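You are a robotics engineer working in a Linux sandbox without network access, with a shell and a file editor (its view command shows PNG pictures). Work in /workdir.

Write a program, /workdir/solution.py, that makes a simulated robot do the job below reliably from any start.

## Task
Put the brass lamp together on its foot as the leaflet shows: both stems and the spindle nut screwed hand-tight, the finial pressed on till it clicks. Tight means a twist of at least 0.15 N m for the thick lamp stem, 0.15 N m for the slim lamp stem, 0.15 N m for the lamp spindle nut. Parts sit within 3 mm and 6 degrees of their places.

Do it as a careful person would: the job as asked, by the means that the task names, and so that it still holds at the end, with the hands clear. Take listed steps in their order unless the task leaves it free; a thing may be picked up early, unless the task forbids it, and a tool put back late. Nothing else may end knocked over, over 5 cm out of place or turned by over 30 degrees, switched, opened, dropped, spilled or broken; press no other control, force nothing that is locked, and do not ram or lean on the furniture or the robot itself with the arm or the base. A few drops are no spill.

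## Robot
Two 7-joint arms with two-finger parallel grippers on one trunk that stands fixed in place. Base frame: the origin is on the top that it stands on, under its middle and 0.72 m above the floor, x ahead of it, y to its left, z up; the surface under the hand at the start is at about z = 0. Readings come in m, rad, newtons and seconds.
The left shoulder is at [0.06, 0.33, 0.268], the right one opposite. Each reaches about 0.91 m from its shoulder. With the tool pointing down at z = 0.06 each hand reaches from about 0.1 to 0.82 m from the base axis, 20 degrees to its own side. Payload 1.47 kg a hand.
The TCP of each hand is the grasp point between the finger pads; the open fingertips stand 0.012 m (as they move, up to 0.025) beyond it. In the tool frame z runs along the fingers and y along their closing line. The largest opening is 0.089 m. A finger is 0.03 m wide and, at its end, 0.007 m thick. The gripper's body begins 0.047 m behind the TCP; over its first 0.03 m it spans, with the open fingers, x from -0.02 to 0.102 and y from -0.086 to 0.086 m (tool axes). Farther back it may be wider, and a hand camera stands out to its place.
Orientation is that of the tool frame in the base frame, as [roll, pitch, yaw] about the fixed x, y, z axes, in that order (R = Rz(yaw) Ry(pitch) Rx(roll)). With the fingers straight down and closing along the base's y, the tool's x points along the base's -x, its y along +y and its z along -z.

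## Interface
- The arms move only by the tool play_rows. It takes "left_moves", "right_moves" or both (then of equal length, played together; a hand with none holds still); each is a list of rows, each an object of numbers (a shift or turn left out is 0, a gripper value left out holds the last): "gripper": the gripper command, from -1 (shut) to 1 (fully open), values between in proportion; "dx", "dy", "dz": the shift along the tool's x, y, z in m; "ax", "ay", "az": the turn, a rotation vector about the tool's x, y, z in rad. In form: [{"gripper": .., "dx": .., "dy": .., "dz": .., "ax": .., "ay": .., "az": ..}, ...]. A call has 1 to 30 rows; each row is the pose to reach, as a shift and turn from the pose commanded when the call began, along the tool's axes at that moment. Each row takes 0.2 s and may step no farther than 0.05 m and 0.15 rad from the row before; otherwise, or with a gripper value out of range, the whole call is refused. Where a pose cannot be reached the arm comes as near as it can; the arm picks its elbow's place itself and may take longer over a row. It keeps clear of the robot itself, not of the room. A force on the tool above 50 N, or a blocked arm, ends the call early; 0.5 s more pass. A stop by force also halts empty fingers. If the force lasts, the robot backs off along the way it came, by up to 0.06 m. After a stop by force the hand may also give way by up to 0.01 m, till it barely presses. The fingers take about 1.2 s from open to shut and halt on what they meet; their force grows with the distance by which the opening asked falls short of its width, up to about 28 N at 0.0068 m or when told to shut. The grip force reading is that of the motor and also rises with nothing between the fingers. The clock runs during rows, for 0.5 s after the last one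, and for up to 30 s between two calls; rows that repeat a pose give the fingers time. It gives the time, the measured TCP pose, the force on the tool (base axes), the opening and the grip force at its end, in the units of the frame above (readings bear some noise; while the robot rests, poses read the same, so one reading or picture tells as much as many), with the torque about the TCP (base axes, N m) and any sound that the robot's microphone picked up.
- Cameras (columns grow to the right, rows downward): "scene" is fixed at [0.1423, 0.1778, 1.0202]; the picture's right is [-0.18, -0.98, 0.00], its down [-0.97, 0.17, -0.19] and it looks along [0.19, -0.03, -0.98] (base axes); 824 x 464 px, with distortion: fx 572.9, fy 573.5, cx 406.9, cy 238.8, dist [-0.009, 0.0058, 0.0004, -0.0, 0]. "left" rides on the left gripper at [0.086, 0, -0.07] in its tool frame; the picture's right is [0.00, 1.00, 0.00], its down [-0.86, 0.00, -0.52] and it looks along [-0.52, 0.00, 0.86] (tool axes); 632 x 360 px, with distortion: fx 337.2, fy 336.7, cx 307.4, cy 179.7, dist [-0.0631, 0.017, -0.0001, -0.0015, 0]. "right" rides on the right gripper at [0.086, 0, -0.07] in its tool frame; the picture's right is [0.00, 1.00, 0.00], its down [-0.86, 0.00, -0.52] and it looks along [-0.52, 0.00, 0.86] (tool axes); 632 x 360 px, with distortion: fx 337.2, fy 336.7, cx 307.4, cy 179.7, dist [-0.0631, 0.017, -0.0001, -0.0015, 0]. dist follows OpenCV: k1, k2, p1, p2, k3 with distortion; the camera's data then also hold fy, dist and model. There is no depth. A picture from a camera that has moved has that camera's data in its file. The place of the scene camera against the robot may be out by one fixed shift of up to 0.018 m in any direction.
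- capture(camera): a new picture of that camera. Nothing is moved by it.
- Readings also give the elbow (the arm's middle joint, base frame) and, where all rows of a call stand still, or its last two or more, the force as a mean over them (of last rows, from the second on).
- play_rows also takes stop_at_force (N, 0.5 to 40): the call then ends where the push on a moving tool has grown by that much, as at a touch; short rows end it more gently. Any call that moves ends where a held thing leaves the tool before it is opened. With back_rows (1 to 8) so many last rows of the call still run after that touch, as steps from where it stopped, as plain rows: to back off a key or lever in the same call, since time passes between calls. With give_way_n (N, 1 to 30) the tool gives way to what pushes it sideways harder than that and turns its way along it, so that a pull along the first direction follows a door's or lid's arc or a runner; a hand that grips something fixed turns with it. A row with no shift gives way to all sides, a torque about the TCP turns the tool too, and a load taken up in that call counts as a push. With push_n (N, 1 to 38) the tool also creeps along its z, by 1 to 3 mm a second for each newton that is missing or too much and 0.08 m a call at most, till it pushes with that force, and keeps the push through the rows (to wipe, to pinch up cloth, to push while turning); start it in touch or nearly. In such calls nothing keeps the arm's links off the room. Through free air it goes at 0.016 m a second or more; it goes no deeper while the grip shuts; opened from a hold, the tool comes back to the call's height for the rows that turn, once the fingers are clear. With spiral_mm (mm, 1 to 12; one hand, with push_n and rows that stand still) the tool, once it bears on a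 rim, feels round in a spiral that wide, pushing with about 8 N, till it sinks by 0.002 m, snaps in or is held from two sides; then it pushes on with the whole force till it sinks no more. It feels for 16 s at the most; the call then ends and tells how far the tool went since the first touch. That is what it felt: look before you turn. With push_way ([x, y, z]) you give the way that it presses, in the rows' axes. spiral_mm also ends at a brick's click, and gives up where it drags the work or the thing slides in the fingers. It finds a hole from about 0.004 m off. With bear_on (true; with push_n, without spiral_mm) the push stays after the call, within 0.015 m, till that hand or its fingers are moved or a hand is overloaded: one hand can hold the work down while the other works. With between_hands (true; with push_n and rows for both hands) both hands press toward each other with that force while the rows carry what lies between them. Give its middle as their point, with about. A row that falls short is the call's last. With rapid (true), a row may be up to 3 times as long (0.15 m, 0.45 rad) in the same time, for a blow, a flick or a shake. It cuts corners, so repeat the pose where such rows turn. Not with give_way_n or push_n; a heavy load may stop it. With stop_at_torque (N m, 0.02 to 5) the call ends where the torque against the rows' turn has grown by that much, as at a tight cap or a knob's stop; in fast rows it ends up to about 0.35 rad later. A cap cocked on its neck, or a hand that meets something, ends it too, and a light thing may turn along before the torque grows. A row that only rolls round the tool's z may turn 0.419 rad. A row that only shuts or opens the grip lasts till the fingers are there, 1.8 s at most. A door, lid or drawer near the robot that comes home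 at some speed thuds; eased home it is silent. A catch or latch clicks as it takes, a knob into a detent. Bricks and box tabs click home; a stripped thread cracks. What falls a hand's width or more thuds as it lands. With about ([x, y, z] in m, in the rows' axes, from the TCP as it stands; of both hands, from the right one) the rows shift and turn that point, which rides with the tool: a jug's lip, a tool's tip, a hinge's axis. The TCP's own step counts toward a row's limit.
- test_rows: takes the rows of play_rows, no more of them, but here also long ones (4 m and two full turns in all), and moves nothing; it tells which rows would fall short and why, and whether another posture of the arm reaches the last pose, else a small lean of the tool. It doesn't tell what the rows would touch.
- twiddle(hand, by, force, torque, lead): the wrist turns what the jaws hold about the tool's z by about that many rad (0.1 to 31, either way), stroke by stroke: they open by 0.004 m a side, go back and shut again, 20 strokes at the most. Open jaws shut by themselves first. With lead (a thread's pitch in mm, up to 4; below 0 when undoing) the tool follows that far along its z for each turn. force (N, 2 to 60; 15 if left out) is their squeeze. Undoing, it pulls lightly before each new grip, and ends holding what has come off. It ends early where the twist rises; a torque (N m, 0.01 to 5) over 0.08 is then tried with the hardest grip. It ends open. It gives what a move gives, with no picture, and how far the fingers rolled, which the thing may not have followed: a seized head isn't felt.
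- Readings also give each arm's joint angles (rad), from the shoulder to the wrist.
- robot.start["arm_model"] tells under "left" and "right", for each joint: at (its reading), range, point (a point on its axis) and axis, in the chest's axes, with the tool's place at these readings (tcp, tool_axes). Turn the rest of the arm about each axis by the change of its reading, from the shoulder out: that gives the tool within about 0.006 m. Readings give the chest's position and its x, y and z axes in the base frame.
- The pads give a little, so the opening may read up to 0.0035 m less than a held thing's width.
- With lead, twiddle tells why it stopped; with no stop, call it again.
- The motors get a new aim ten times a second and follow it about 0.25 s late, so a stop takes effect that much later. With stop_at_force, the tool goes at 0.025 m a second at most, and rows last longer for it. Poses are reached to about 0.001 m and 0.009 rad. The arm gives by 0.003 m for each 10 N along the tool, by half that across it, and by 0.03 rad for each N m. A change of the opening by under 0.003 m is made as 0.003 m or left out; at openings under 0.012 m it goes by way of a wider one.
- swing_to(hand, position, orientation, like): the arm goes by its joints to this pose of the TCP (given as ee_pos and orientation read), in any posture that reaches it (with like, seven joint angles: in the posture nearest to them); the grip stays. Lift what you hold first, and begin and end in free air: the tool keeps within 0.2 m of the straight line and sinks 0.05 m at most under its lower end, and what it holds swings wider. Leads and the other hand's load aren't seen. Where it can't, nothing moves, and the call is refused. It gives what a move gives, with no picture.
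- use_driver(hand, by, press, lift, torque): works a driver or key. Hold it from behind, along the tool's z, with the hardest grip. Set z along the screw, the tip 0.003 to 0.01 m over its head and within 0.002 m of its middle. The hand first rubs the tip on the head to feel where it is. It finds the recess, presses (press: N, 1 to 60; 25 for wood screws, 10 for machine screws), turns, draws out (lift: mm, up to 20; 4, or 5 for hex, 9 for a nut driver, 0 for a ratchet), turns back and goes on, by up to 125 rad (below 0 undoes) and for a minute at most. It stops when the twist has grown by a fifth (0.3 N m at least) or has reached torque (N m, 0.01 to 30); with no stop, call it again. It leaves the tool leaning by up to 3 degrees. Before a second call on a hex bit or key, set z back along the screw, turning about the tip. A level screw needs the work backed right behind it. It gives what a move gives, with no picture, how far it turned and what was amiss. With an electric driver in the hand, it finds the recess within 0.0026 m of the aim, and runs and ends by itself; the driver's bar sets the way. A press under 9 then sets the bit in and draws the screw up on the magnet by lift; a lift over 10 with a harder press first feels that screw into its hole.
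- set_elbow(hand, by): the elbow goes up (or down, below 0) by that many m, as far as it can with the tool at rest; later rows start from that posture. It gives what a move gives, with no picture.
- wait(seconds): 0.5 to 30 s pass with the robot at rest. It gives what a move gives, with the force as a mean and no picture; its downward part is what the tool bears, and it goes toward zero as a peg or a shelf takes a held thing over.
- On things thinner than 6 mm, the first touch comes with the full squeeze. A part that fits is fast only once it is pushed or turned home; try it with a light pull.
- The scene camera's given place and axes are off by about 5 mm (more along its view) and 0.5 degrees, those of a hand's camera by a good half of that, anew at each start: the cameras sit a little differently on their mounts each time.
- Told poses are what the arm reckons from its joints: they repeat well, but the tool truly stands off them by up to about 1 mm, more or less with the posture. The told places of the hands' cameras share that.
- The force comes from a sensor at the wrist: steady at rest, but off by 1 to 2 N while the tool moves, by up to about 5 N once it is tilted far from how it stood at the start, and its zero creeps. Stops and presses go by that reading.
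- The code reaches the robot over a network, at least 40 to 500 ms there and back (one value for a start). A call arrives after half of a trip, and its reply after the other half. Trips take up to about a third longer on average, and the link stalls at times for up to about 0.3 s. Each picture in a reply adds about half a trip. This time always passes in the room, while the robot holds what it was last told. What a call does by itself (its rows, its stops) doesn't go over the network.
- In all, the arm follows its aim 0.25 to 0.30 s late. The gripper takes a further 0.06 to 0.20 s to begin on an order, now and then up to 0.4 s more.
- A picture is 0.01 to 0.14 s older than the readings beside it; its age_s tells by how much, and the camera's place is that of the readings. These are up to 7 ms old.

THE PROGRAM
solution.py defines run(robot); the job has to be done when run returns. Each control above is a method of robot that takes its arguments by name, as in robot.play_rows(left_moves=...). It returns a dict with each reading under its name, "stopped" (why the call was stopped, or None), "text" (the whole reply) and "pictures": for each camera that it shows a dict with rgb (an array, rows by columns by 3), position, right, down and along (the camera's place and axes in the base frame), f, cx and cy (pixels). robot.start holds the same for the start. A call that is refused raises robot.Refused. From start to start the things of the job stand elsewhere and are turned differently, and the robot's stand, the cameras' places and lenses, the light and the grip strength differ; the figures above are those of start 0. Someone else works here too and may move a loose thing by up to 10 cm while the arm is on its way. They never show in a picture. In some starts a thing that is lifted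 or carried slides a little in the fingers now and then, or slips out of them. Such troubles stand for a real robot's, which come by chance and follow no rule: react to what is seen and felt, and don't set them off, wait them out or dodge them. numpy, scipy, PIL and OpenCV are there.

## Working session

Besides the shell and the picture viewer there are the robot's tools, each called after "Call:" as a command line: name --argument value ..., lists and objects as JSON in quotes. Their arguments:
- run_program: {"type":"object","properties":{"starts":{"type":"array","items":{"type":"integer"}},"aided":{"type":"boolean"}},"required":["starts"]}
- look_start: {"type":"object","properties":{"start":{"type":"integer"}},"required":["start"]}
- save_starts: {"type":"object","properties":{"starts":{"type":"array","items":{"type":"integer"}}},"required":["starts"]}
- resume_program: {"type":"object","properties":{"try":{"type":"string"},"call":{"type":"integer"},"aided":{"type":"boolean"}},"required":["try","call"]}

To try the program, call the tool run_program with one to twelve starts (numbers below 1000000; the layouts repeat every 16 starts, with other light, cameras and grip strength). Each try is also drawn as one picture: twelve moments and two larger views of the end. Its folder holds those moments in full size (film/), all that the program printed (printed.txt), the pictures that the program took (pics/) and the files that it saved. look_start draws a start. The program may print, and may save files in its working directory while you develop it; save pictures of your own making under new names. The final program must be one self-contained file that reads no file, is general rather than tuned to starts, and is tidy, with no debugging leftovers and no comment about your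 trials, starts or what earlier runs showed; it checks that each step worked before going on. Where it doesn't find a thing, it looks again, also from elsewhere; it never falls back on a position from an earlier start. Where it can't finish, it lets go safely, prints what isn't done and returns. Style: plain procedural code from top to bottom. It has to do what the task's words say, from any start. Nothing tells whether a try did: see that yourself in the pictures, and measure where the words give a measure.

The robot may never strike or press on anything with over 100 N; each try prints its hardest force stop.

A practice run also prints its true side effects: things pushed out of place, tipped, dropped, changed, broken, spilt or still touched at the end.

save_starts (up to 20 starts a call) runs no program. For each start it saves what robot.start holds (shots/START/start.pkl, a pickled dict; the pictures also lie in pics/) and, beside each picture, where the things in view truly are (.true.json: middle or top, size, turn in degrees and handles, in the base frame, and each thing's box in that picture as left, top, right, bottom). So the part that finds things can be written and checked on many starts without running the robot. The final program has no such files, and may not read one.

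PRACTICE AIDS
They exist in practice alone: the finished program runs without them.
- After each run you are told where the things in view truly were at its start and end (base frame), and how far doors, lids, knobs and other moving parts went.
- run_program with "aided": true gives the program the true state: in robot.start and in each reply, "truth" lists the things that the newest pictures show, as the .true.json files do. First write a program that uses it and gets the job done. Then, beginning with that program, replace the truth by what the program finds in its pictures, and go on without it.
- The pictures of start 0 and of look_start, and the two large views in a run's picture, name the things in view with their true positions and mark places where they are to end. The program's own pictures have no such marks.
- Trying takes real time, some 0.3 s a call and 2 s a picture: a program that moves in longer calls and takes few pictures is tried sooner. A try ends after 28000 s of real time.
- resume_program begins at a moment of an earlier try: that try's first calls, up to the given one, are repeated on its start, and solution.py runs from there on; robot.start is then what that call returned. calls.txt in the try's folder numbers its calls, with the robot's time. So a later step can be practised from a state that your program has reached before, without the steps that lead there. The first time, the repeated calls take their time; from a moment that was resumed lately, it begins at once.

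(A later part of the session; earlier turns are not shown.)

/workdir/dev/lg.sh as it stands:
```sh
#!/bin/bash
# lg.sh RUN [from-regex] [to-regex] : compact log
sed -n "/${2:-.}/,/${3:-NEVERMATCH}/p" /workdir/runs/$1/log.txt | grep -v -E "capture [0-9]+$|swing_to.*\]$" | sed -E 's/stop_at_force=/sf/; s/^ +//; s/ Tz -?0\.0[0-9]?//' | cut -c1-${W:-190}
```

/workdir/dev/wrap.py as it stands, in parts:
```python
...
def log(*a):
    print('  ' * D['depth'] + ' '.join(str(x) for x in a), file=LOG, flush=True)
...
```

Call:
run_program --starts '[112,113,114,115,116,117,118,119,120,124,126,127]' --aided true

```text
start 112: the program ran to its end; ended at 69 s after 50 calls; force stops 0; side effects: none; picture: runs/020_start112/film.png
truly, at the start (base frame, m): lamp drip dish middle [0.405, 0.304, 0.016], turned -167.0 degrees; round lamp bead middle [0.209, 0.319, 0.019], turned -55.0 degrees; flat lamp collar middle [0.307, 0.335, 0.014], turned -90.0 degrees; spouted oil bowl middle [0.449, 0.091, 0.018], turned 143.0 degrees; thick lamp stem middle [0.305, 0.008, 0.025], turned 76.0 degrees; slim lamp stem middle [0.171, 0.146, 0.019], turned 81.0 degrees; lamp spindle nut middle [0.15, 0.228, 0.012], turned 136.0 degrees; pointed lamp finial middle [0.546, 0.328, 0.01], turned 56.0 degrees; mug middle [0.383, 0.525, 0.124], turned -128.0 degrees; tea cup middle [0.472, 0.531, 0.116], turned -97.0 degrees; mug middle [0.314, 0.532, 0.124], turned -114.0 degrees; tea cup middle [0.547, 0.524, 0.116], turned -92.0 degrees; serving tray middle [0.45, 0.6, 0.1], turned -90.0 degrees; low stool middle [0.472, 0.605, 0.04], turned -97.0 degrees; peanut packet middle [0.55, 0.66, 0.128], turned -91.0 degrees; mixture packet middle [0.483, 0.67, 0.108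], turned 178.0 degrees
truly, at the end (base frame, m): lamp drip dish middle [0.405, 0.304, 0.016], turned -167.0 degrees; round lamp bead middle [0.209, 0.319, 0.019], turned -55.0 degrees; flat lamp collar middle [0.307, 0.335, 0.014], turned -90.0 degrees; spouted oil bowl middle [0.449, 0.091, 0.018], turned 143.0 degrees; thick lamp stem middle [0.305, 0.008, 0.025], turned 76.0 degrees; slim lamp stem middle [0.171, 0.146, 0.019], turned 81.0 degrees; lamp spindle nut middle [0.15, 0.228, 0.012], turned 136.0 degrees; pointed lamp finial middle [0.546, 0.328, 0.01], turned 56.0 degrees; milk jug middle [0.48, -0.25, 0.05], turned 60.0 degrees; saucer middle [0.275, -0.32, 0.009], turned -90.0 degrees; saucer middle [0.275, -0.155, 0.009], turned -90.0 degrees; teaspoon middle [0.38, -0.16, 0.007], turned 93.0 degrees; tea bag middle [0.382, -0.375, 0.004], turned 24.0 degrees; teaspoon middle [0.42, -0.16, 0.007], turned 86.0 degrees; sugar bowl lid middle [0.55, -0.125, 0.076], turned -90.0 degrees; tea bag middle [0.46, -0.375, 0.004], turned -70.0 degrees
Not done: the foot was not found. Parts not yet on the lamp for good: dish, thick stem, bead, collar, slim stem, bowl, nut, finial.
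loose ['dish', 'thick stem', 'bead', 'collar', 'slim stem', 'bowl', 'nut', 'finial'] calls 50 pics 16 t 69 cpu 11 rss 180

start 113: the program ran to its end; ended at 599 s after 294 calls; force stops 0; side effects: none; picture: runs/020_start113/film.png
truly, at the start (base frame, m): lamp drip dish middle [0.427, 0.32, 0.016], turned -90.0 degrees; round lamp bead middle [0.174, 0.341, 0.019], turned -13.0 degrees; flat lamp collar middle [0.307, 0.335, 0.014], turned -90.0 degrees; spouted oil bowl middle [0.474, 0.088, 0.018], turned -113.0 degrees; thick lamp stem middle [0.212, 0.28, 0.025], turned 46.0 degrees; slim lamp stem middle [0.153, 0.111, 0.013], turned 84.0 degrees; lamp spindle nut middle [0.237, 0.041, 0.022], turned -122.0 degrees; pointed lamp finial middle [0.521, 0.187, 0.014], turned -115.0 degrees; mug middle [0.383, 0.525, 0.124], turned -128.0 degrees; mug middle [0.314, 0.532, 0.124], turned -114.0 degrees; tea cup middle [0.473, 0.531, 0.116], turned -97.0 degrees; sugar bowl lid middle [0.55, -0.125, 0.076], turned -90.0 degrees; tea cup middle [0.547, 0.523, 0.116], turned -92.0 degrees; serving tray middle [0.45, 0.6, 0.1], turned -90.0 degrees; lamp leaflet middle [0.66, 0.173, 0.133], turned -91.0 degrees; sugar bowl middle [0.55, -0.125, 0.033], turned -90.0 degrees
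truly, at the end (base frame, m): lamp drip dish middle [0.3, 0.176, 0.05], turned -118.0 degrees; round lamp bead middle [0.174, 0.34, 0.019], turned -13.0 degrees; flat lamp collar middle [0.307, 0.334, 0.014], turned -90.0 degrees; spouted oil bowl middle [0.474, 0.088, 0.018], turned -113.0 degrees; thick lamp stem middle [0.301, 0.175, 0.097], turned 124.0 degrees; slim lamp stem middle [0.153, 0.111, 0.013], turned 84.0 degrees; lamp spindle nut middle [0.235, 0.041, 0.022], turned 150.0 degrees; pointed lamp finial middle [0.521, 0.187, 0.014], turned -115.0 degrees; milk jug middle [0.48, -0.25, 0.05], turned 60.0 degrees; saucer middle [0.275, -0.32, 0.009], turned -90.0 degrees; saucer middle [0.275, -0.155, 0.009], turned -90.0 degrees; teaspoon middle [0.38, -0.16, 0.007], turned 93.0 degrees; tea bag middle [0.382, -0.375, 0.004], turned 24.0 degrees; teaspoon middle [0.42, -0.16, 0.007], turned 86.0 degrees; sugar bowl lid middle [0.55, -0.125, 0.076], turned -90.0 degrees; tea bag middle [0.46, -0.375, 0.004], turned -70.0 degrees
Not done: the bead was not found. Parts not yet on the lamp for good: bead, collar, slim stem, bowl, nut, finial.
loose ['bead', 'collar', 'slim stem', 'bowl', 'nut', 'finial'] calls 294 pics 75 t 599 cpu 82 rss 187

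start 114: the program ran to its end; ended at 1279 s after 539 calls; force stops 0; side effects: none; picture: runs/020_start114/film.png
truly, at the start (base frame, m): lamp drip dish middle [0.46, 0.306, 0.016], turned 10.0 degrees; round lamp bead middle [0.249, 0.275, 0.019], turned -109.0 degrees; flat lamp collar middle [0.346, 0.324, 0.014], turned -35.0 degrees; spouted oil bowl middle [0.437, 0.092, 0.018], turned -127.0 degrees; thick lamp stem middle [0.283, -0.009, 0.025], turned 140.0 degrees; slim lamp stem middle [0.171, -0.008, 0.019], turned 176.0 degrees; lamp spindle nut middle [0.127, 0.158, 0.013], turned -84.0 degrees; pointed lamp finial middle [0.392, 0.186, 0.022], turned -149.0 degrees; mug middle [0.383, 0.525, 0.124], turned -128.0 degrees; mug middle [0.314, 0.532, 0.124], turned -114.0 degrees; tea cup middle [0.473, 0.531, 0.116], turned -97.0 degrees; tea cup middle [0.547, 0.523, 0.116], turned -92.0 degrees; serving tray middle [0.45, 0.6, 0.1], turned -90.0 degrees; sugar bowl lid middle [0.55, -0.125, 0.076], turned -90.0 degrees; low stool middle [0.472, 0.605, 0.04], turned -97.0 degrees; paper napkin middle [0.325, 0.649, 0.092], its own corners [[0.257, 0.716, 0.117], [0.254, 0.581, 0.114], [0.404, 0.581, 0.088], [0.404, 0.717, 0.088]], 100% lying open
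truly, at the end (base frame, m): lamp drip dish middle [0.304, 0.161, 0.05], turned -59.0 degrees; flat lamp collar middle [0.304, 0.162, 0.131], turned -86.0 degrees; spouted oil bowl middle [0.302, 0.165, 0.187], turned -151.0 degrees; thick lamp stem middle [0.304, 0.162, 0.097], turned 123.0 degrees; lamp spindle nut middle [0.304, 0.162, 0.204], turned 6.0 degrees; pointed lamp finial middle [0.304, 0.162, 0.236], turned -144.0 degrees; milk jug middle [0.48, -0.25, 0.05], turned 60.0 degrees; saucer middle [0.275, -0.32, 0.009], turned -90.0 degrees; saucer middle [0.275, -0.155, 0.009], turned -90.0 degrees; teaspoon middle [0.38, -0.16, 0.007], turned 93.0 degrees; tea bag middle [0.382, -0.375, 0.004], turned 24.0 degrees; teaspoon middle [0.42, -0.16, 0.007], turned 86.0 degrees; sugar bowl lid middle [0.55, -0.125, 0.076], turned -90.0 degrees; tea bag middle [0.46, -0.375, 0.004], turned -70.0 degrees; sponge middle [0.26, -0.455, 0.016]; tea bag middle [0.415, -0.445, 0.004], turned -23.0 degrees
The lamp is together.
loose [] calls 539 pics 79 t 1279 cpu 70 rss 186

start 115: the program ran to its end; ended at 894 s after 385 calls; force stops 0; side effects: none; picture: runs/020_start115/film.png
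truly, at the start (base frame, m): lamp drip dish middle [0.484, 0.377, 0.016], turned 10.0 degrees; round lamp bead middle [0.189, 0.32, 0.019], turned 28.0 degrees; flat lamp collar middle [0.294, 0.358, 0.014], turned -153.0 degrees; spouted oil bowl middle [0.469, 0.051, 0.018], turned 10.0 degrees; thick lamp stem middle [0.342, 0.068, 0.025], turned -143.0 degrees; slim lamp stem middle [0.208, 0.091, 0.022], turned 135.0 degrees; lamp spindle nut middle [0.172, 0.235, 0.022], turned -105.0 degrees; pointed lamp finial middle [0.452, 0.278, 0.023], turned -15.0 degrees; mug middle [0.383, 0.575, 0.124], turned -128.0 degrees; mug middle [0.314, 0.582, 0.124], turned -114.0 degrees; tea cup middle [0.472, 0.581, 0.116], turned -97.0 degrees; sugar bowl lid middle [0.55, -0.075, 0.076], turned -90.0 degrees; tea cup middle [0.547, 0.574, 0.116], turned -92.0 degrees; serving tray middle [0.45, 0.65, 0.1], turned -90.0 degrees; sugar bowl middle [0.55, -0.075, 0.033], turned -90.0 degrees; paper napkin middle [0.325, 0.699, 0.092], its own corners [[0.257, 0.766, 0.117], [0.254, 0.631, 0.114], [0.404, 0.631, 0.088], [0.404, 0.767, 0.088]], 100% lying open
truly, at the end (base frame, m): lamp drip dish middle [0.303, 0.225, 0.05], turned -119.0 degrees; flat lamp collar middle [0.303, 0.224, 0.131], turned 136.0 degrees; spouted oil bowl middle [0.3, 0.221, 0.187], turned -38.0 degrees; thick lamp stem middle [0.303, 0.225, 0.097], turned 132.0 degrees; slim lamp stem middle [0.303, 0.225, 0.164], turned 118.0 degrees; lamp spindle nut middle [0.192, 0.226, 0.022], turned -23.0 degrees; pointed lamp finial middle [0.451, 0.274, 0.022], turned -105.0 degrees; milk jug middle [0.48, -0.2, 0.05], turned 60.0 degrees; saucer middle [0.275, -0.27, 0.009], turned -90.0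 degrees; tea bag middle [0.382, -0.325, 0.004], turned 24.0 degrees; sponge middle [0.26, -0.405, 0.016]; saucer middle [0.275, -0.105, 0.009], turned -90.0 degrees; tea bag middle [0.46, -0.325, 0.004], turned -70.0 degrees; teaspoon middle [0.38, -0.11, 0.007], turned 93.0 degrees; tea bag middle [0.415, -0.395, 0.004], turned -23.0 degrees; teaspoon middle [0.42, -0.11, 0.007], turned 86.0 degrees
Not done: the nut was not found. Parts not yet on the lamp for good: nut, finial.
loose ['nut', 'finial'] calls 385 pics 69 t 894 cpu 71 rss 191

start 116: the program ran to its end; ended at 663 s after 335 calls; force stops 0; side effects: none; picture: runs/020_start116/film.png
truly, at the start (base frame, m): lamp drip dish middle [0.426, 0.37, 0.016], turned -90.0 degrees; round lamp bead middle [0.21, 0.399, 0.019], turned 66.0 degrees; flat lamp collar middle [0.328, 0.37, 0.014], turned 101.0 degrees; spouted oil bowl middle [0.458, 0.046, 0.018], turned 103.0 degrees; thick lamp stem middle [0.288, 0.127, 0.025], turned -28.0 degrees; slim lamp stem middle [0.181, 0.263, 0.022], turned 63.0 degrees; lamp spindle nut middle [0.156, 0.04, 0.012], turned 170.0 degrees; pointed lamp finial middle [0.538, 0.274, 0.01], turned -12.0 degrees; mug middle [0.383, 0.575, 0.124], turned -128.0 degrees; mug middle [0.314, 0.582, 0.124], turned -114.0 degrees; sugar bowl lid middle [0.55, -0.075, 0.076], turned -90.0 degrees; tea cup middle [0.472, 0.581, 0.116], turned -97.0 degrees; sugar bowl middle [0.55, -0.075, 0.033], turned -90.0 degrees; teaspoon middle [0.42, -0.11, 0.007], turned 86.0 degrees; tea cup middle [0.547, 0.574, 0.116], turned -92.0 degrees; serving tray middle [0.45, 0.65, 0.1], turned -90.0 degrees
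truly, at the end (base frame, m): lamp drip dish middle [0.301, 0.225, 0.05], turned 141.0 degrees; flat lamp collar middle [0.298, 0.224, 0.131], turned 70.0 degrees; spouted oil bowl middle [0.456, 0.046, 0.018], turned 103.0 degrees; slim lamp stem middle [0.125, 0.294, 0.013], turned -23.0 degrees; lamp spindle nut middle [0.156, 0.04, 0.012], turned 171.0 degrees; pointed lamp finial middle [0.538, 0.274, 0.01], turned -12.0 degrees; milk jug middle [0.48, -0.2, 0.05], turned 60.0 degrees; saucer middle [0.275, -0.27, 0.009], turned -90.0 degrees; tea bag middle [0.382, -0.325, 0.004], turned 24.0 degrees; sponge middle [0.26, -0.405, 0.016]; saucer middle [0.275, -0.105, 0.009], turned -90.0 degrees; tea bag middle [0.46, -0.325, 0.004], turned -70.0 degrees; teaspoon middle [0.38, -0.11, 0.007], turned 93.0 degrees; tea bag middle [0.415, -0.395, 0.004], turned -23.0 degrees; teaspoon middle [0.42, -0.11, 0.007], turned 86.0 degrees; sugar bowl lid middle [0.55, -0.075, 0.076], turned -90.0 degrees
Not done: the slim stem was not found. Parts not yet on the lamp for good: slim stem, bowl, nut, finial.
loose ['slim stem', 'bowl', 'nut', 'finial'] calls 335 pics 73 t 663 cpu 75 rss 187

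start 117: the program ran to its end; ended at 653 s after 328 calls; force stops 0; side effects: none; picture: runs/020_start117/film.png
truly, at the start (base frame, m): lamp drip dish middle [0.45, 0.362, 0.016], turned 47.0 degrees; round lamp bead middle [0.19, 0.406, 0.019], turned 112.0 degrees; flat lamp collar middle [0.328, 0.357, 0.014], turned 144.0 degrees; spouted oil bowl middle [0.502, 0.128, 0.018], turned -7.0 degrees; thick lamp stem middle [0.444, 0.008, 0.022], turned -6.0 degrees; slim lamp stem middle [0.137, 0.237, 0.013], turned -138.0 degrees; lamp spindle nut middle [0.174, 0.18, 0.021], turned 60.0 degrees; pointed lamp finial middle [0.416, 0.257, 0.022], turned -144.0 degrees; mug middle [0.383, 0.575, 0.124], turned -128.0 degrees; mug middle [0.314, 0.582, 0.124], turned -114.0 degrees; tea cup middle [0.473, 0.581, 0.116], turned -97.0 degrees; tea cup middle [0.547, 0.573, 0.116], turned -92.0 degrees; serving tray middle [0.45, 0.65, 0.1], turned -90.0 degrees; paper napkin middle [0.326, 0.699, 0.092], its own corners [[0.257, 0.766, 0.117], [0.254, 0.631, 0.114], [0.404, 0.631, 0.088], [0.404, 0.767, 0.088]], 100% lying open; sugar bowl lid middle [0.55, -0.075, 0.076], turned -90.0 degrees; low stool middle [0.472, 0.655, 0.04], turned -97.0 degrees
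truly, at the end (base frame, m): lamp drip dish middle [0.302, 0.227, 0.05], turned 19.0 degrees; flat lamp collar middle [0.301, 0.226, 0.131], turned 113.0 degrees; spouted oil bowl middle [0.501, 0.129, 0.018], turned -7.0 degrees; thick lamp stem middle [0.302, 0.226, 0.097], turned 137.0 degrees; slim lamp stem middle [0.137, 0.237, 0.013], turned -138.0 degrees; lamp spindle nut middle [0.173, 0.181, 0.021], turned 60.0 degrees; pointed lamp finial middle [0.416, 0.258, 0.022], turned -144.0 degrees; milk jug middle [0.48, -0.2, 0.05], turned 60.0 degrees; saucer middle [0.275, -0.27, 0.009], turned -90.0 degrees; tea bag middle [0.382, -0.325, 0.004], turned 24.0 degrees; sponge middle [0.26, -0.405, 0.016]; saucer middle [0.275, -0.105, 0.009], turned -90.0 degrees; tea bag middle [0.46, -0.325, 0.004], turned -70.0 degrees; teaspoon middle [0.38, -0.11, 0.007], turned 93.0 degrees; tea bag middle [0.415, -0.395, 0.004], turned -23.0 degrees; teaspoon middle [0.42, -0.11, 0.007], turned 86.0 degrees
Not done: the slim stem was not found. Parts not yet on the lamp for good: slim stem, bowl, nut, finial.
loose ['slim stem', 'bowl', 'nut', 'finial'] calls 328 pics 76 t 653 cpu 69 rss 197

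start 118: the program ran to its end; ended at 1048 s after 405 calls; force stops 0; side effects: none; picture: runs/020_start118/film.png
truly, at the start (base frame, m): lamp drip dish middle [0.463, 0.379, 0.016], turned -170.0 degrees; round lamp bead middle [0.204, 0.405, 0.019], turned -123.0 degrees; flat lamp collar middle [0.292, 0.412, 0.014], turned 0.0 degrees; spouted oil bowl middle [0.481, 0.128, 0.018], turned 30.0 degrees; thick lamp stem middle [0.29, 0.022, 0.025], turned -147.0 degrees; slim lamp stem middle [0.214, 0.049, 0.022], turned -143.0 degrees; lamp spindle nut middle [0.138, 0.162, 0.013], turned -153.0 degrees; pointed lamp finial middle [0.367, 0.38, 0.023], turned 35.0 degrees; mug middle [0.383, 0.575, 0.124], turned -128.0 degrees; mug middle [0.314, 0.582, 0.124], turned -114.0 degrees; tea cup middle [0.473, 0.581, 0.116], turned -97.0 degrees; sugar bowl lid middle [0.55, -0.075, 0.076], turned -90.0 degrees; tea cup middle [0.547, 0.573, 0.116], turned -92.0 degrees; sugar bowl middle [0.55, -0.075, 0.033], turned -90.0 degrees; serving tray middle [0.45, 0.65, 0.1], turned -90.0 degrees; teaspoon middle [0.42, -0.11, 0.007], turned 86.0 degrees
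truly, at the end (base frame, m): lamp drip dish middle [0.301, 0.229, 0.05], turned -116.0 degrees; spouted oil bowl middle [0.303, 0.224, 0.187], turned 25.0 degrees; lamp spindle nut middle [0.301, 0.228, 0.204], turned 176.0 degrees; pointed lamp finial middle [0.301, 0.228, 0.236], turned 144.0 degrees; milk jug middle [0.48, -0.2, 0.05], turned 60.0 degrees; saucer middle [0.275, -0.27, 0.009], turned -90.0 degrees; tea bag middle [0.382, -0.325, 0.004], turned 24.0 degrees; sponge middle [0.26, -0.405, 0.016]; saucer middle [0.275, -0.105, 0.009], turned -90.0 degrees; tea bag middle [0.46, -0.325, 0.004], turned -70.0 degrees; teaspoon middle [0.38, -0.11, 0.007], turned 93.0 degrees; tea bag middle [0.415, -0.395, 0.004], turned -23.0 degrees; teaspoon middle [0.42, -0.11, 0.007], turned 86.0 degrees; sugar bowl lid middle [0.55, -0.075, 0.076], turned -90.0 degrees; teapot lid middle [0.651, -0.213, 0.11], turned 70.0 degrees; lamp foot middle [0.301, 0.228, 0.034], turned -90.0 degrees
The lamp is together.
loose [] calls 405 pics 49 t 1048 cpu 54 rss 185

start 119: the program ran to its end; ended at 1193 s after 560 calls; force stops 2, the hardest at 107 N; side effects: none; picture: runs/020_start119/film.png
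truly, at the start (base frame, m): lamp drip dish middle [0.374, 0.459, 0.016], turned -153.0 degrees; round lamp bead middle [0.164, 0.422, 0.016], turned 103.0 degrees; flat lamp collar middle [0.259, 0.488, 0.014], turned -151.0 degrees; spouted oil bowl middle [0.481, 0.171, 0.018], turned 115.0 degrees; thick lamp stem middle [0.325, 0.173, 0.025], turned 128.0 degrees; slim lamp stem middle [0.138, 0.151, 0.013], turned -56.0 degrees; lamp spindle nut middle [0.212, 0.148, 0.022], turned 4.0 degrees; pointed lamp finial middle [0.413, 0.352, 0.023], turned -160.0 degrees; sugar bowl lid middle [0.55, 0.025, 0.076], turned -90.0 degrees; mug middle [0.383, 0.675, 0.124], turned -128.0 degrees; teaspoon middle [0.38, -0.01, 0.007], turned 93.0 degrees; teaspoon middle [0.42, -0.01, 0.007], turned 86.0 degrees; mug middle [0.314, 0.682, 0.124], turned -114.0 degrees; milk jug middle [0.48, -0.1, 0.05], turned 60.0 degrees; tea cup middle [0.473, 0.681, 0.116], turned -97.0 degrees; saucer middle [0.275, -0.005, 0.009], turned -90.0 degrees
truly, at the end (base frame, m): lamp drip dish middle [0.411, 0.488, 0.05], turned -179.0 degrees; thick lamp stem middle [0.411, 0.488, 0.097], turned 161.0 degrees; pointed lamp finial middle [0.42, 0.362, 0.022], turned 148.0 degrees; sponge middle [0.26, -0.305, 0.016]; tea bag middle [0.382, -0.225, 0.004], turned 24.0 degrees; saucer middle [0.275, -0.17, 0.009], turned -90.0 degrees; tea bag middle [0.415, -0.295, 0.004], turned -23.0 degrees; milk jug middle [0.48, -0.1, 0.05], turned 60.0 degrees; tea bag middle [0.46, -0.225, 0.004], turned -70.0 degrees; saucer middle [0.275, -0.005, 0.009], turned -90.0 degrees; teapot lid middle [0.651, -0.113, 0.11], turned 70.0 degrees; blue polishing board middle [0.351, 0.334,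 0.005], turned -91.0 degrees; teaspoon middle [0.38, -0.01, 0.007], turned 93.0 degrees; teaspoon middle [0.42, -0.01, 0.007], turned 86.0 degrees; sugar bowl lid middle [0.55, 0.025, 0.076], turned -90.0 degrees
Not done: the nut was not found. Parts not yet on the lamp for good: nut, finial.
loose ['nut', 'finial'] calls 560 pics 108 t 1193 cpu 94 rss 188

start 120: the program ran to its end; ended at 1583 s after 744 calls; force stops 0; side effects: none; picture: runs/020_start120/film.png
truly, at the start (base frame, m): lamp drip dish middle [0.482, 0.35, 0.016], turned -123.0 degrees; round lamp bead middle [0.175, 0.363, 0.019], turned -167.0 degrees; flat lamp collar middle [0.289, 0.374, 0.014], turned 158.0 degrees; spouted oil bowl middle [0.481, 0.141, 0.018], turned 51.0 degrees; thick lamp stem middle [0.348, 0.127, 0.025], turned 25.0 degrees; slim lamp stem middle [0.247, 0.127, 0.022], turned 67.0 degrees; lamp spindle nut middle [0.154, 0.186, 0.014], turned 176.0 degrees; pointed lamp finial middle [0.555, 0.268, 0.01], turned -51.0 degrees; mug middle [0.314, 0.582, 0.124], turned -114.0 degrees; mug middle [0.383, 0.575, 0.124], turned -128.0 degrees; tea cup middle [0.473, 0.581, 0.116], turned -97.0 degrees; sugar bowl lid middle [0.55, -0.075, 0.076], turned -90.0 degrees; tea cup middle [0.547, 0.573, 0.116], turned -92.0 degrees; serving tray middle [0.45, 0.65, 0.1], turned -90.0 degrees; teaspoon middle [0.38, -0.11, 0.007], turned 93.0 degrees; teaspoon middle [0.42, -0.11, 0.007], turned 86.0 degrees
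truly, at the end (base frame, m): lamp drip dish middle [0.303, 0.224, 0.05], turned 121.0 degrees; spouted oil bowl middle [0.304, 0.227, 0.187], turned 130.0 degrees; thick lamp stem middle [0.302, 0.224, 0.097], turned 87.0 degrees; lamp spindle nut middle [0.302, 0.224, 0.204], turned 157.0 degrees; pointed lamp finial middle [0.424, 0.121, 0.022], turned 174.0 degrees; milk jug middle [0.48, -0.2, 0.05], turned 60.0 degrees; saucer middle [0.275, -0.27, 0.009], turned -90.0 degrees; tea bag middle [0.382, -0.325, 0.004], turned 24.0 degrees; sponge middle [0.26, -0.405, 0.016]; saucer middle [0.275, -0.105, 0.009], turned -90.0 degrees; tea bag middle [0.46, -0.325, 0.004], turned -70.0 degrees; teaspoon middle [0.38, -0.11, 0.007], turned 93.0 degrees; tea bag middle [0.415, -0.395, 0.004], turned -23.0 degrees; teaspoon middle [0.42, -0.11, 0.007], turned 86.0 degrees; sugar bowl lid middle [0.55, -0.075, 0.076], turned -90.0 degrees; lamp foot middle [0.302, 0.224, 0.034], turned -93.0 degrees
Not done: the finial could not be put on. Parts not yet on the lamp for good: finial.
loose ['finial'] calls 744 pics 124 t 1583 cpu 104 rss 187

start 124: the program ran to its end; ended at 666 s after 446 calls; force stops 0; side effects: none; picture: runs/020_start124/film.png
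truly, at the start (base frame, m): lamp drip dish middle [0.401, 0.37, 0.016], turned -19.0 degrees; round lamp bead middle [0.206, 0.279, 0.019], turned -164.0 degrees; flat lamp collar middle [0.288, 0.388, 0.014], turned -90.0 degrees; spouted oil bowl middle [0.464, 0.089, 0.018], turned 149.0 degrees; thick lamp stem middle [0.211, 0.395, 0.025], turned -21.0 degrees; slim lamp stem middle [0.128, 0.214, 0.013], turned 73.0 degrees; lamp spindle nut middle [0.18, 0.052, 0.022], turned -52.0 degrees; pointed lamp finial middle [0.526, 0.218, 0.014], turned -123.0 degrees; sugar bowl lid middle [0.55, -0.075, 0.076], turned -90.0 degrees; mug middle [0.383, 0.575, 0.124], turned -128.0 degrees; mug middle [0.314, 0.582, 0.124], turned -114.0 degrees; sugar bowl middle [0.55, -0.075, 0.033], turned -90.0 degrees; tea cup middle [0.472, 0.581, 0.116], turned -97.0 degrees; teaspoon middle [0.42, -0.11, 0.007], turned 86.0 degrees; teaspoon middle [0.38, -0.11, 0.007], turned 93.0 degrees; mesh napkin holder middle [0.67, -0.05, 0.049], turned -90.0 degrees
truly, at the end (base frame, m): lamp drip dish middle [0.301, 0.224, 0.05], turned -46.0 degrees; round lamp bead middle [0.206, 0.279, 0.019], turned -164.0 degrees; flat lamp collar middle [0.288, 0.388, 0.014], turned -90.0 degrees; spouted oil bowl middle [0.464, 0.089, 0.018], turned 149.0 degrees; thick lamp stem middle [0.384, 0.273, 0.023], turned -1.0 degrees; slim lamp stem middle [0.128, 0.214, 0.013], turned 73.0 degrees; lamp spindle nut middle [0.179, 0.051, 0.022], turned -143.0 degrees; pointed lamp finial middle [0.526, 0.218, 0.014], turned -123.0 degrees; milk jug middle [0.48, -0.2, 0.05], turned 60.0 degrees; saucer middle [0.275, -0.27, 0.009], turned -90.0 degrees; tea bag middle [0.382, -0.325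, 0.004], turned 24.0 degrees; sponge middle [0.26, -0.405, 0.016]; saucer middle [0.275, -0.105, 0.009], turned -90.0 degrees; tea bag middle [0.46, -0.325, 0.004], turned -70.0 degrees; teaspoon middle [0.38, -0.11, 0.007], turned 93.0 degrees; tea bag middle [0.415, -0.395, 0.004], turned -23.0 degrees
Not done: the thick stem could not be put on. Parts not yet on the lamp for good: thick stem, bead, collar, slim stem, bowl, nut, finial.
loose ['thick stem', 'bead', 'collar', 'slim stem', 'bowl', 'nut', 'finial'] calls 446 pics 84 t 666 cpu 68 rss 190

start 126: the program ran to its end; ended at 68 s after 50 calls; force stops 0; side effects: none; picture: runs/020_start126/film.png
truly, at the start (base frame, m): lamp drip dish middle [0.466, 0.363, 0.016], turned 25.0 degrees; round lamp bead middle [0.212, 0.338, 0.019], turned 134.0 degrees; flat lamp collar middle [0.319, 0.34, 0.014], turned -85.0 degrees; spouted oil bowl middle [0.384, 0.045, 0.018], turned 155.0 degrees; thick lamp stem middle [0.294, 0.033, 0.025], turned -88.0 degrees; slim lamp stem middle [0.161, 0.124, 0.016], turned -179.0 degrees; lamp spindle nut middle [0.151, 0.255, 0.013], turned 53.0 degrees; pointed lamp finial middle [0.506, 0.262, 0.023], turned -136.0 degrees; mug middle [0.383, 0.575, 0.124], turned -128.0 degrees; mug middle [0.314, 0.582, 0.124], turned -114.0 degrees; tea cup middle [0.473, 0.581, 0.116], turned -97.0 degrees; tea cup middle [0.547, 0.573, 0.116], turned -92.0 degrees; serving tray middle [0.45, 0.65, 0.1], turned -90.0 degrees; paper napkin middle [0.326, 0.699, 0.092], its own corners [[0.257, 0.766, 0.117], [0.254, 0.631, 0.114], [0.404, 0.631, 0.088], [0.404, 0.767, 0.088]], 100% lying open; low stool middle [0.472, 0.655, 0.04], turned -97.0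 degrees; mixture packet middle [0.483, 0.72, 0.108], turned 178.0 degrees
truly, at the end (base frame, m): lamp drip dish middle [0.466, 0.363, 0.016], turned 25.0 degrees; round lamp bead middle [0.212, 0.338, 0.019], turned 134.0 degrees; flat lamp collar middle [0.319, 0.34, 0.014], turned -85.0 degrees; spouted oil bowl middle [0.384, 0.045, 0.018], turned 155.0 degrees; thick lamp stem middle [0.294, 0.033, 0.025], turned -88.0 degrees; slim lamp stem middle [0.161, 0.124, 0.016], turned -179.0 degrees; lamp spindle nut middle [0.151, 0.255, 0.013], turned 53.0 degrees; pointed lamp finial middle [0.506, 0.262, 0.023], turned -136.0 degrees; milk jug middle [0.48, -0.2, 0.05], turned 60.0 degrees; saucer middle [0.275, -0.27, 0.009], turned -90.0 degrees; tea bag middle [0.382, -0.325, 0.004], turned 24.0 degrees; sponge middle [0.26, -0.405, 0.016]; saucer middle [0.275, -0.105, 0.009], turned -90.0 degrees; tea bag middle [0.46, -0.325, 0.004], turned -70.0 degrees; teaspoon middle [0.38, -0.11, 0.007], turned 93.0 degrees; tea bag middle [0.415, -0.395, 0.004], turned -23.0 degrees
Not done: the foot was not found. Parts not yet on the lamp for good: dish, thick stem, bead, collar, slim stem, bowl, nut, finial.
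loose ['dish', 'thick stem', 'bead', 'collar', 'slim stem', 'bowl', 'nut', 'finial'] calls 50 pics 16 t 68 cpu 9 rss 175

start 127: the program ran to its end; ended at 1292 s after 474 calls; force stops 0; side effects: none; picture: runs/020_start127/film.png
truly, at the start (base frame, m): lamp drip dish middle [0.427, 0.47, 0.016], turned -90.0 degrees; round lamp bead middle [0.175, 0.43, 0.019], turned -35.0 degrees; flat lamp collar middle [0.313, 0.47, 0.014], turned -100.0 degrees; spouted oil bowl middle [0.42, 0.165, 0.018], turned 101.0 degrees; thick lamp stem middle [0.306, 0.184, 0.025], turned 171.0 degrees; slim lamp stem middle [0.199, 0.27, 0.022], turned 157.0 degrees; lamp spindle nut middle [0.19, 0.118, 0.022], turned 43.0 degrees; pointed lamp finial middle [0.423, 0.34, 0.022], turned -124.0 degrees; sugar bowl lid middle [0.55, 0.025, 0.076], turned -90.0 degrees; milk jug middle [0.48, -0.1, 0.05], turned 60.0 degrees; sugar bowl middle [0.55, 0.025, 0.033], turned -90.0 degrees; teapot lid middle [0.651, -0.113, 0.11], turned 70.0 degrees; teaspoon middle [0.42, -0.01, 0.007], turned 86.0 degrees; teaspoon middle [0.38, -0.01, 0.007], turned 93.0 degrees; mug middle [0.383, 0.675, 0.124], turned -128.0 degrees; mug middle [0.314, 0.682, 0.124], turned -114.0 degrees
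truly, at the end (base frame, m): lamp drip dish middle [0.303, 0.325, 0.05], turned -47.0 degrees; spouted oil bowl middle [0.307, 0.324, 0.187], turned 80.0 degrees; thick lamp stem middle [0.304, 0.325, 0.097], turned -109.0 degrees; lamp spindle nut middle [0.304, 0.325, 0.204], turned 65.0 degrees; pointed lamp finial middle [0.304, 0.325, 0.236], turned 170.0 degrees; sponge middle [0.26, -0.305, 0.016]; tea bag middle [0.382, -0.225, 0.004], turned 24.0 degrees; saucer middle [0.275, -0.17, 0.009], turned -90.0 degrees; tea bag middle [0.415, -0.295, 0.004], turned -23.0 degrees; milk jug middle [0.48, -0.1, 0.05], turned 60.0 degrees; tea bag middle [0.46, -0.225, 0.004], turned -70.0 degrees; lamp foot middle [0.304, 0.325, 0.034], turned -89.0 degrees; saucer middle [0.275, -0.005, 0.009], turned -90.0 degrees; blue polishing board middle [0.343, 0.325, 0.005], turned -90.0 degrees; teapot lid middle [0.651, -0.113, 0.11], turned 70.0 degrees; teaspoon middle [0.38, -0.01, 0.007], turned 93.0 degrees
The lamp is together.
loose [] calls 474 pics 64 t 1292 cpu 56 rss 199
```

```bash
cd /workdir; for d in runs/020_*; do echo $d $(stat -c '%w' $d | cut -c12-19) $(stat -c '%y' $d/log.txt | cut -c12-19); done; sed -i 's#runs/$1/log.txt#runs/$1/log.txt#' dev/lg.sh; cat > dev/sm.sh <<'X'
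#!/bin/bash
# sm.sh RUN [from] [to] : outline of a run
sed -n "/${2:-.}/,/${3:-NEVERMATCH}/p" /workdir/runs/$1/log.txt | grep -E "> put_on|< plan_grip|< take None|like (take|sight|survey|check|<gen)|< seat|< screw|< press|> survey|FAILED|REFUSED|leav|slip|thud|heard|blocked|limit|out of reach|Error" | sed -E 's/^ +//; s/< plan_grip/plan/; s/ lean.*pitch/ p/; s/ of .* mid/ /; s/ stem//; s/like //' | cut -c1-${W:-130}
X
chmod +x dev/sm.sh; dev/lg.sh 020_start112 | head -30
```

```text
runs/020_start112 22:33:14 22:37:54
runs/020_start113 22:31:47 23:17:17
runs/020_start114 22:32:28 00:26:39
runs/020_start115 22:31:47 23:49:13
runs/020_start116 22:31:47 23:22:39
runs/020_start117 22:33:16 23:23:40
runs/020_start118 22:32:28 00:07:38
runs/020_start119 22:32:26 00:12:19
runs/020_start120 22:33:15 00:43:35
runs/020_start124 22:33:12 23:18:51
runs/020_start126 22:31:47 22:36:44
runs/020_start127 22:32:27 00:31:09
> measure_camera
> withdraw
< withdraw None
```

```bash
cd /workdir; python3 - <<'X'
import cv2,glob,numpy as np
ims=[]
for s in (112,126,113,115,116,117):
    fs=sorted(glob.glob(f'runs/020_start{s}/pics/*left.png')); ims.append(cv2.imread(fs[1]))
cv2.imwrite('pics/m.png',np.vstack([np.hstack(ims[i:i+2]) for i in (0,2,4)]))
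X
```

```text
(no output)
```

View /workdir/pics/m.png

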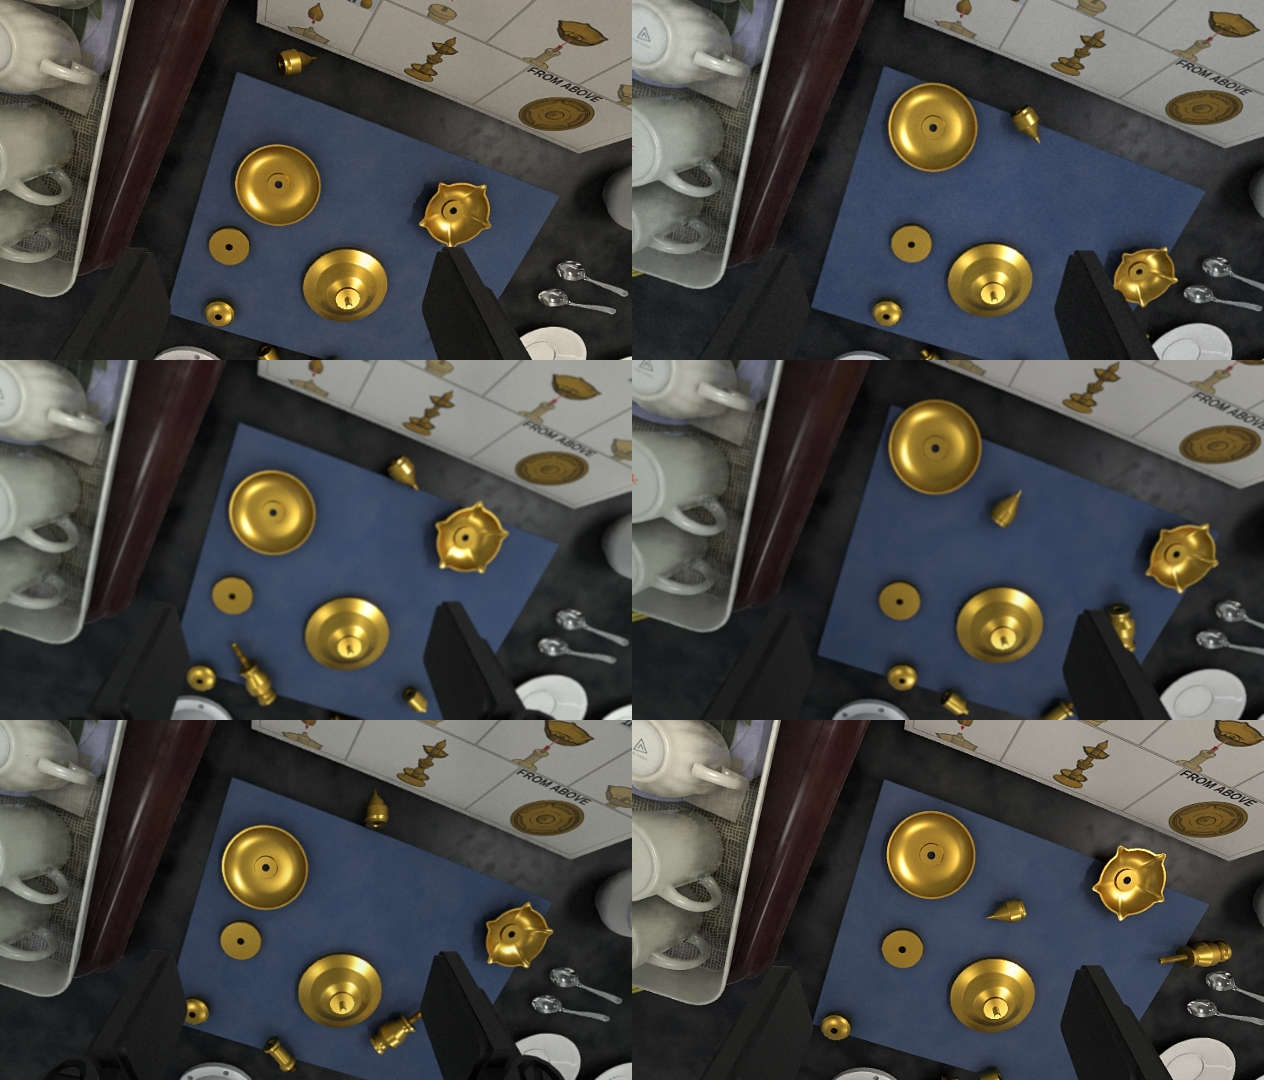

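```bash
cd /workdir; for s in 113 115 116 117; do echo "== $s"; grep -m1 "< measure_camera" runs/020_start$s/log.txt; sed -n '/< survey/,/> clear/p' runs/020_start$s/log.txt | awk '/> clear/{exit} 1' | sed -E 's/^ +//; s/ stem//' | tail -n +2 | cut -c1-90; done
```

```text
== 113
< measure_camera mount [0.5 -4.5 -2.8 -2.5 0.6 -0.1] board [341.0 175.0 0.0] [170.0 216.0]
lamp mid [300.6 175.8 33.5] az 0 tilt 0.0 truth [302.0 175.0 34.0] tilt 0
dish mid [426.2 320.0 16.0] az 0 tilt 0.0 truth [427.0 320.0 16.0] tilt 0
bowl mid [476.5 88.3 18.0] az 0 tilt 0.0 truth [474.0 88.0 18.0] tilt 0
collar mid [306.0 336.0 14.0] az 0 tilt 0.0 truth [307.0 335.0 14.0] tilt 0
nut mid [235.8 41.7 20.3] az -119 tilt 87.9 truth [237.0 41.0 22.0] tilt 90
slim mid [151.5 112.5 12.0] az -96 tilt 88.7 truth [153.0 111.0 13.0] tilt 90
thick mid [210.4 279.9 24.4] az 46 tilt 91.2 truth [212.0 280.0 25.0] tilt 90
finial mid [521.3 187.6 12.1] az -118 tilt 97.2 truth [521.0 187.0 14.0] tilt 90
== 115
< measure_camera mount [1.8 -4.6 5.0 -1.3 -1.6 -0.3] board [341.0 224.0 0.0] [170.0 217.0]
lamp mid [301.0 224.2 33.5] az 0 tilt 0.0 truth [302.0 225.0 34.0] tilt 0
bowl mid [468.1 55.0 18.0] az 0 tilt 0.0 truth [469.0 51.0 18.0] tilt 0
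collar mid [293.4 357.3 14.0] az 0 tilt 0.0 truth [294.0 358.0 14.0] tilt 0
slim mid [206.2 90.0 21.1] az -24 tilt 88.2 truth [208.0 91.0 22.0] tilt 90
nut mid [171.7 234.2 21.8] az -112 tilt 88.0 truth [172.0 235.0 22.0] tilt 90
thick mid [197.3 323.2 32.4] az 164 tilt 146.4 truth [342.0 68.0 25.0] tilt 90
finial mid [452.7 277.1 21.3] az -15 tilt 91.5 truth [452.0 278.0 23.0] tilt 90
== 116
< measure_camera mount [0.4 -0.8 -3.7 -1.4 2.1 -1.7] board [344.0 225.0 0.0] [169.0 216.0]
lamp mid [303.3 225.3 33.5] az 0 tilt 0.0 truth [302.0 225.0 34.0] tilt 0
dish mid [428.7 369.4 16.0] az 0 tilt 0.0 truth [426.0 370.0 16.0] tilt 0
bowl mid [456.1 47.1 18.0] az 0 tilt 0.0 truth [458.0 46.0 18.0] tilt 0
collar mid [329.4 370.8 14.0] az 0 tilt 0.0 truth [328.0 370.0 14.0] tilt 0
thick mid [289.3 126.1 24.7] az -28 tilt 89.8 truth [288.0 127.0 25.0] tilt 90
nut mid [157.7 40.4 11.0] az -99 tilt 91.4 truth [156.0 40.0 12.0] tilt 90
slim mid [183.3 262.6 22.2] az -127 tilt 92.6 truth [181.0 263.0 22.0] tilt 90
bead mid [211.6 399.3 19.0] az 0 tilt 0.0 truth [210.0 399.0 19.0] tilt 0
== 117
< measure_camera mount [1.9 -3.4 3.9 -0.9 -0.3 -0.5] board [341.0 226.0 0.0] [170.0 215.0]
lamp mid [300.5 225.2 33.5] az 0 tilt 0.0 truth [302.0 225.0 34.0] tilt 0
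dish mid [449.0 360.6 16.0] az 0 tilt 0.0 truth [450.0 362.0 16.0] tilt 0
bowl mid [501.2 133.9 17.1] az -104 tilt 0.1 truth [502.0 128.0 18.0] tilt 0
collar mid [326.7 357.6 14.0] az 0 tilt 0.0 truth [328.0 357.0 14.0] tilt 0
nut mid [171.2 179.5 19.5] az 139 tilt 94.5 truth [174.0 180.0 21.0] tilt 93
bead mid [189.1 406.6 19.0] az 0 tilt 0.0 truth [190.0 406.0 19.0] tilt 0
finial mid [414.2 257.5 21.3] az 127 tilt 90.3 truth [416.0 257.0 22.0] tilt 90
```

```bash
cd /workdir; W=150 dev/sm.sh 020_start119 "> clear" | grep -v "^take 0\.[6-9]"
```

```text
plan lamp merit 5.8 w 27 p 0  [375.5 459.6 16.0] az 0 tilt 0.0
plan stand merit 4.6 w 32 p 72  [325.7 173.4 24.3] az 126 tilt 91.5
> survey
survey 0.92 lamp mid [302.1 325.5 33.5] az 0 tilt 0.0 truth [302.0 325.0 34.0] tilt 0
survey 0.69 dish mid [375.5 459.6 16.0] az 0 tilt 0.0 truth [374.0 459.0 16.0] tilt 0
survey 0.85 thick mid [325.7 173.4 24.3] az 126 tilt 91.5 truth [325.0 173.0 25.0] tilt 90
survey 0.88 collar mid [259.7 488.9 14.0] az 0 tilt 0.0 truth [259.0 488.0 14.0] tilt 0
survey 0.83 slim mid [138.6 151.0 12.5] az 125 tilt 90.5 truth [138.0 151.0 13.0] tilt 90
survey 0.71 bowl mid [477.4 170.9 18.0] az 0 tilt 0.0 truth [481.0 171.0 18.0] tilt 0
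survey 0.83 nut mid [212.1 148.1 21.2] az -11 tilt 89.3 truth [212.0 148.0 22.0] tilt 90
survey 0.87 finial mid [414.1 352.4 21.5] az -120 tilt 90.7 truth [413.0 352.0 23.0] tilt 90
plan lay merit 4.0 w 38 p 70  [165.6 423.3 16.7] az -175 tilt 41.1
plan lamp merit 5.8 w 51 p 0  [259.7 488.9 14.0] az 0 tilt 0.0
plan stand merit 5.0 w 24 p 72  [212.1 148.1 21.2] az -11 tilt 89.3
plan stand merit 3.8 w 26 p 72  [414.1 352.4 21.5] az -120 tilt 90.7
> put_on dish
plan lamp merit 5.8 w 27 p 0  [375.5 459.6 16.0] az 0 tilt 0.0
< take None
> survey
survey 0.93 lamp mid [302.1 325.4 33.5] az 0 tilt 0.0 truth [302.0 325.0 34.0] tilt 0
survey 0.14 thick mid [325.7 173.4 24.3] az 126 tilt 91.5 truth [322.0 170.0 25.0] tilt 90
survey 0.65 bead mid [165.6 423.3 16.7] az -175 tilt 41.1 truth [164.0 422.0 16.0] tilt 36
survey 0.89 collar mid [259.7 488.9 14.0] az 0 tilt 0.0 truth [259.0 488.0 14.0] tilt 0
survey 0.81 slim mid [138.6 151.0 12.5] az 125 tilt 90.5 truth [138.0 151.0 13.0] tilt 90
survey 0.73 bowl mid [477.4 170.9 18.0] az 0 tilt 0.0 truth [481.0 171.0 18.0] tilt 0
survey 0.47 nut mid [212.1 148.1 21.2] az -11 tilt 89.3 truth [212.0 150.0 22.0] tilt 90
survey 0.21 finial mid [414.1 352.4 21.5] az -120 tilt 90.7 truth [410.0 354.0 22.0] tilt 90
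plan lamp merit 5.8 w 27 p 0  [375.2 460.7 16.0] az 0 tilt 0.0
sight_lamp 0.89 lamp mid [302.4 324.0 33.5] az 0 tilt 0.0 truth [302.0 325.0 34.0] tilt 0
< seat True gap -0.5 truth [302.0 323.0 50.0] tilt 0
> put_on thick
plan stand merit 4.8 w 32 p 72  [322.4 171.1 24.4] az 126 tilt 91.0
plan stand merit 4.6 w 32 p 72  [321.9 172.0 25.3] az 127 tilt 92.4
plan lamp merit 5.7 w 32 p 0  [467.8 475.0 57.0] az 0 tilt 0.0
sight_lamp 0.75 lamp mid [300.9 323.5 33.5] az 0 tilt 0.0 truth [301.0 323.0 34.0] tilt 0
< seat True gap 4.8 truth [299.0 325.0 102.0] tilt 0
< screw_on True
> put_on bead
plan lay merit 3.9 w 38 p 70  [165.6 423.3 16.7] az -175 tilt 41.1
take 0.30 bead mid [159.1 423.7 16.7] az 178 tilt 41.1 truth [158.0 424.0 14.0] tilt 26
< take None
> survey
survey 0.85 lamp mid [299.8 325.9 77.0] az 0 tilt 0.0 truth [299.0 326.0 34.0] tilt 0
survey 0.72 collar mid [259.7 488.9 14.0] az 0 tilt 0.0 truth [258.0 490.0 14.0] tilt 0
survey 0.84 slim mid [138.6 151.0 12.5] az 125 tilt 90.5 truth [138.0 151.0 13.0] tilt 90
survey 0.61 bowl mid [477.4 170.9 18.0] az 0 tilt 0.0 truth [479.0 171.0 18.0] tilt 0
survey 0.40 nut mid [212.4 150.9 20.4] az -11 tilt 90.6 truth [210.0 153.0 22.0] tilt 90
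survey 0.66 finial mid [410.7 354.4 21.3] az -121 tilt 90.5 truth [409.0 355.0 22.0] tilt 90
plan stand merit 4.1 w 38 p 40  [159.3 425.0 14.8] az -175 tilt 29.1
plan lamp merit 5.8 w 38 p 0  [367.5 476.8 19.0] az 0 tilt 0.0
sight_lamp 0.82 lamp mid [299.4 325.5 77.0] az 0 tilt 0.0 truth [299.0 326.0 34.0] tilt 0
< seat True gap -0.6 truth [298.0 326.0 116.0] tilt 0
> put_on collar
plan lamp merit 5.8 w 51 p 0  [259.7 488.9 14.0] az 0 tilt 0.0
sight_lamp 0.71 lamp mid [299.3 325.9 77.0] az 0 tilt 0.0 truth [299.0 326.0 34.0] tilt 0
< seat True gap -0.3 truth [299.0 326.0 131.0] tilt 0
> put_on slim
plan lay merit 4.1 w 25 p 100  [138.6 151.0 12.5] az 125 tilt 90.5
take 0.58 slim mid [139.0 151.7 12.5] az 124 tilt 90.5 truth [138.0 151.0 13.0] tilt 90
plan stand merit 5.0 w 25 p 72  [318.3 174.9 21.4] az -160 tilt 90.1
plan lamp merit 5.8 w 25 p 0  [392.7 151.7 37.5] az 0 tilt 0.0
sight_lamp 0.72 lamp mid [299.4 326.1 77.0] az 0 tilt 0.0 truth [299.0 326.0 34.0] tilt 0
< seat True gap 4.6 truth [299.0 326.0 169.0] tilt 0
< screw_on True
> put_on bowl
plan lamp merit 5.6 w 80 p 0  [477.4 170.9 18.0] az 0 tilt 0.0
sight_lamp 0.73 lamp mid [300.0 326.6 101.2] az 0 tilt 0.0 truth [300.0 326.0 34.0] tilt 0
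< seat True gap -0.5 truth [303.0 325.0 187.0] tilt 0
> put_on nut
plan stand merit 4.7 w 24 p 72  [210.3 153.8 20.0] az -11 tilt 92.6
plan lamp merit 5.7 w 24 p 0  [468.1 175.6 29.0] az 0 tilt 0.0
sight_lamp 0.72 lamp mid [300.6 326.6 102.8] az 0 tilt 0.0 truth [300.0 326.0 34.0] tilt 0
< seat False gap 20.6 truth [298.0 327.0 223.0] tilt 0
421 t974 swing_to [412.2 486.7 227.6] F -2.1 -2.3 -11.7 Tz -0.02 w24.5/26.1 q [-0.4, -0.3, -0.0, 2.4, 0.0, 1.1, -1.1] stops so far: 1, the hardest at 
go FAILED
> survey
survey 0.18 finial mid [410.7 354.4 21.3] az -121 tilt 90.5 truth [420.0 362.0 22.0] tilt 90
> survey
survey 0.74 lamp mid [411.6 489.1 102.8] az 0 tilt 0.0 truth [411.0 488.0 34.0] tilt 0
survey 0.88 finial mid [420.5 361.6 21.5] az -121 tilt 90.1 truth [420.0 362.0 22.0] tilt 90
466 t1041 swing_to [367.2 522.1 252.2] F -0.8 -1.2 0.5 Tz -0.07 w88.7/0.2 q [-0.4, -0.5, 0.1, 2.6, -0.5, 1.0, 0.6] stops so far: 2, the hardest at 107
go FAILED
plan lay merit -9.6 w 24 p 80  [591.2 182.1 21.3] az -73 tilt 55.8
take 0.50 nut mid [595.5 180.4 21.3] az -97 tilt 55.8 truth [411.0 488.0 211.0] tilt 0
< take None
> survey
survey 0.78 lamp mid [411.4 488.9 102.8] az 0 tilt 0.0 truth [411.0 488.0 34.0] tilt 0
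survey 0.87 finial mid [420.5 361.6 21.5] az -121 tilt 90.1 truth [420.0 362.0 22.0] tilt 90
> survey
survey 0.71 lamp mid [411.5 489.2 102.7] az 0 tilt 0.0 truth [411.0 488.0 34.0] tilt 0
survey 0.86 finial mid [420.5 361.6 21.5] az -121 tilt 90.1 truth [420.0 362.0 22.0] tilt 90
> survey
survey 0.79 lamp mid [411.1 488.8 102.8] az 0 tilt 0.0 truth [411.0 488.0 34.0] tilt 0
survey 0.84 finial mid [420.5 361.6 21.5] az -121 tilt 90.1 truth [420.0 362.0 22.0] tilt 90
> survey
survey 0.85 lamp mid [411.8 488.5 102.8] az 0 tilt 0.0 truth [411.0 488.0 34.0] tilt 0
survey 0.85 finial mid [420.5 361.6 21.5] az -121 tilt 90.1 truth [420.0 362.0 22.0] tilt 90
go FAILED
```

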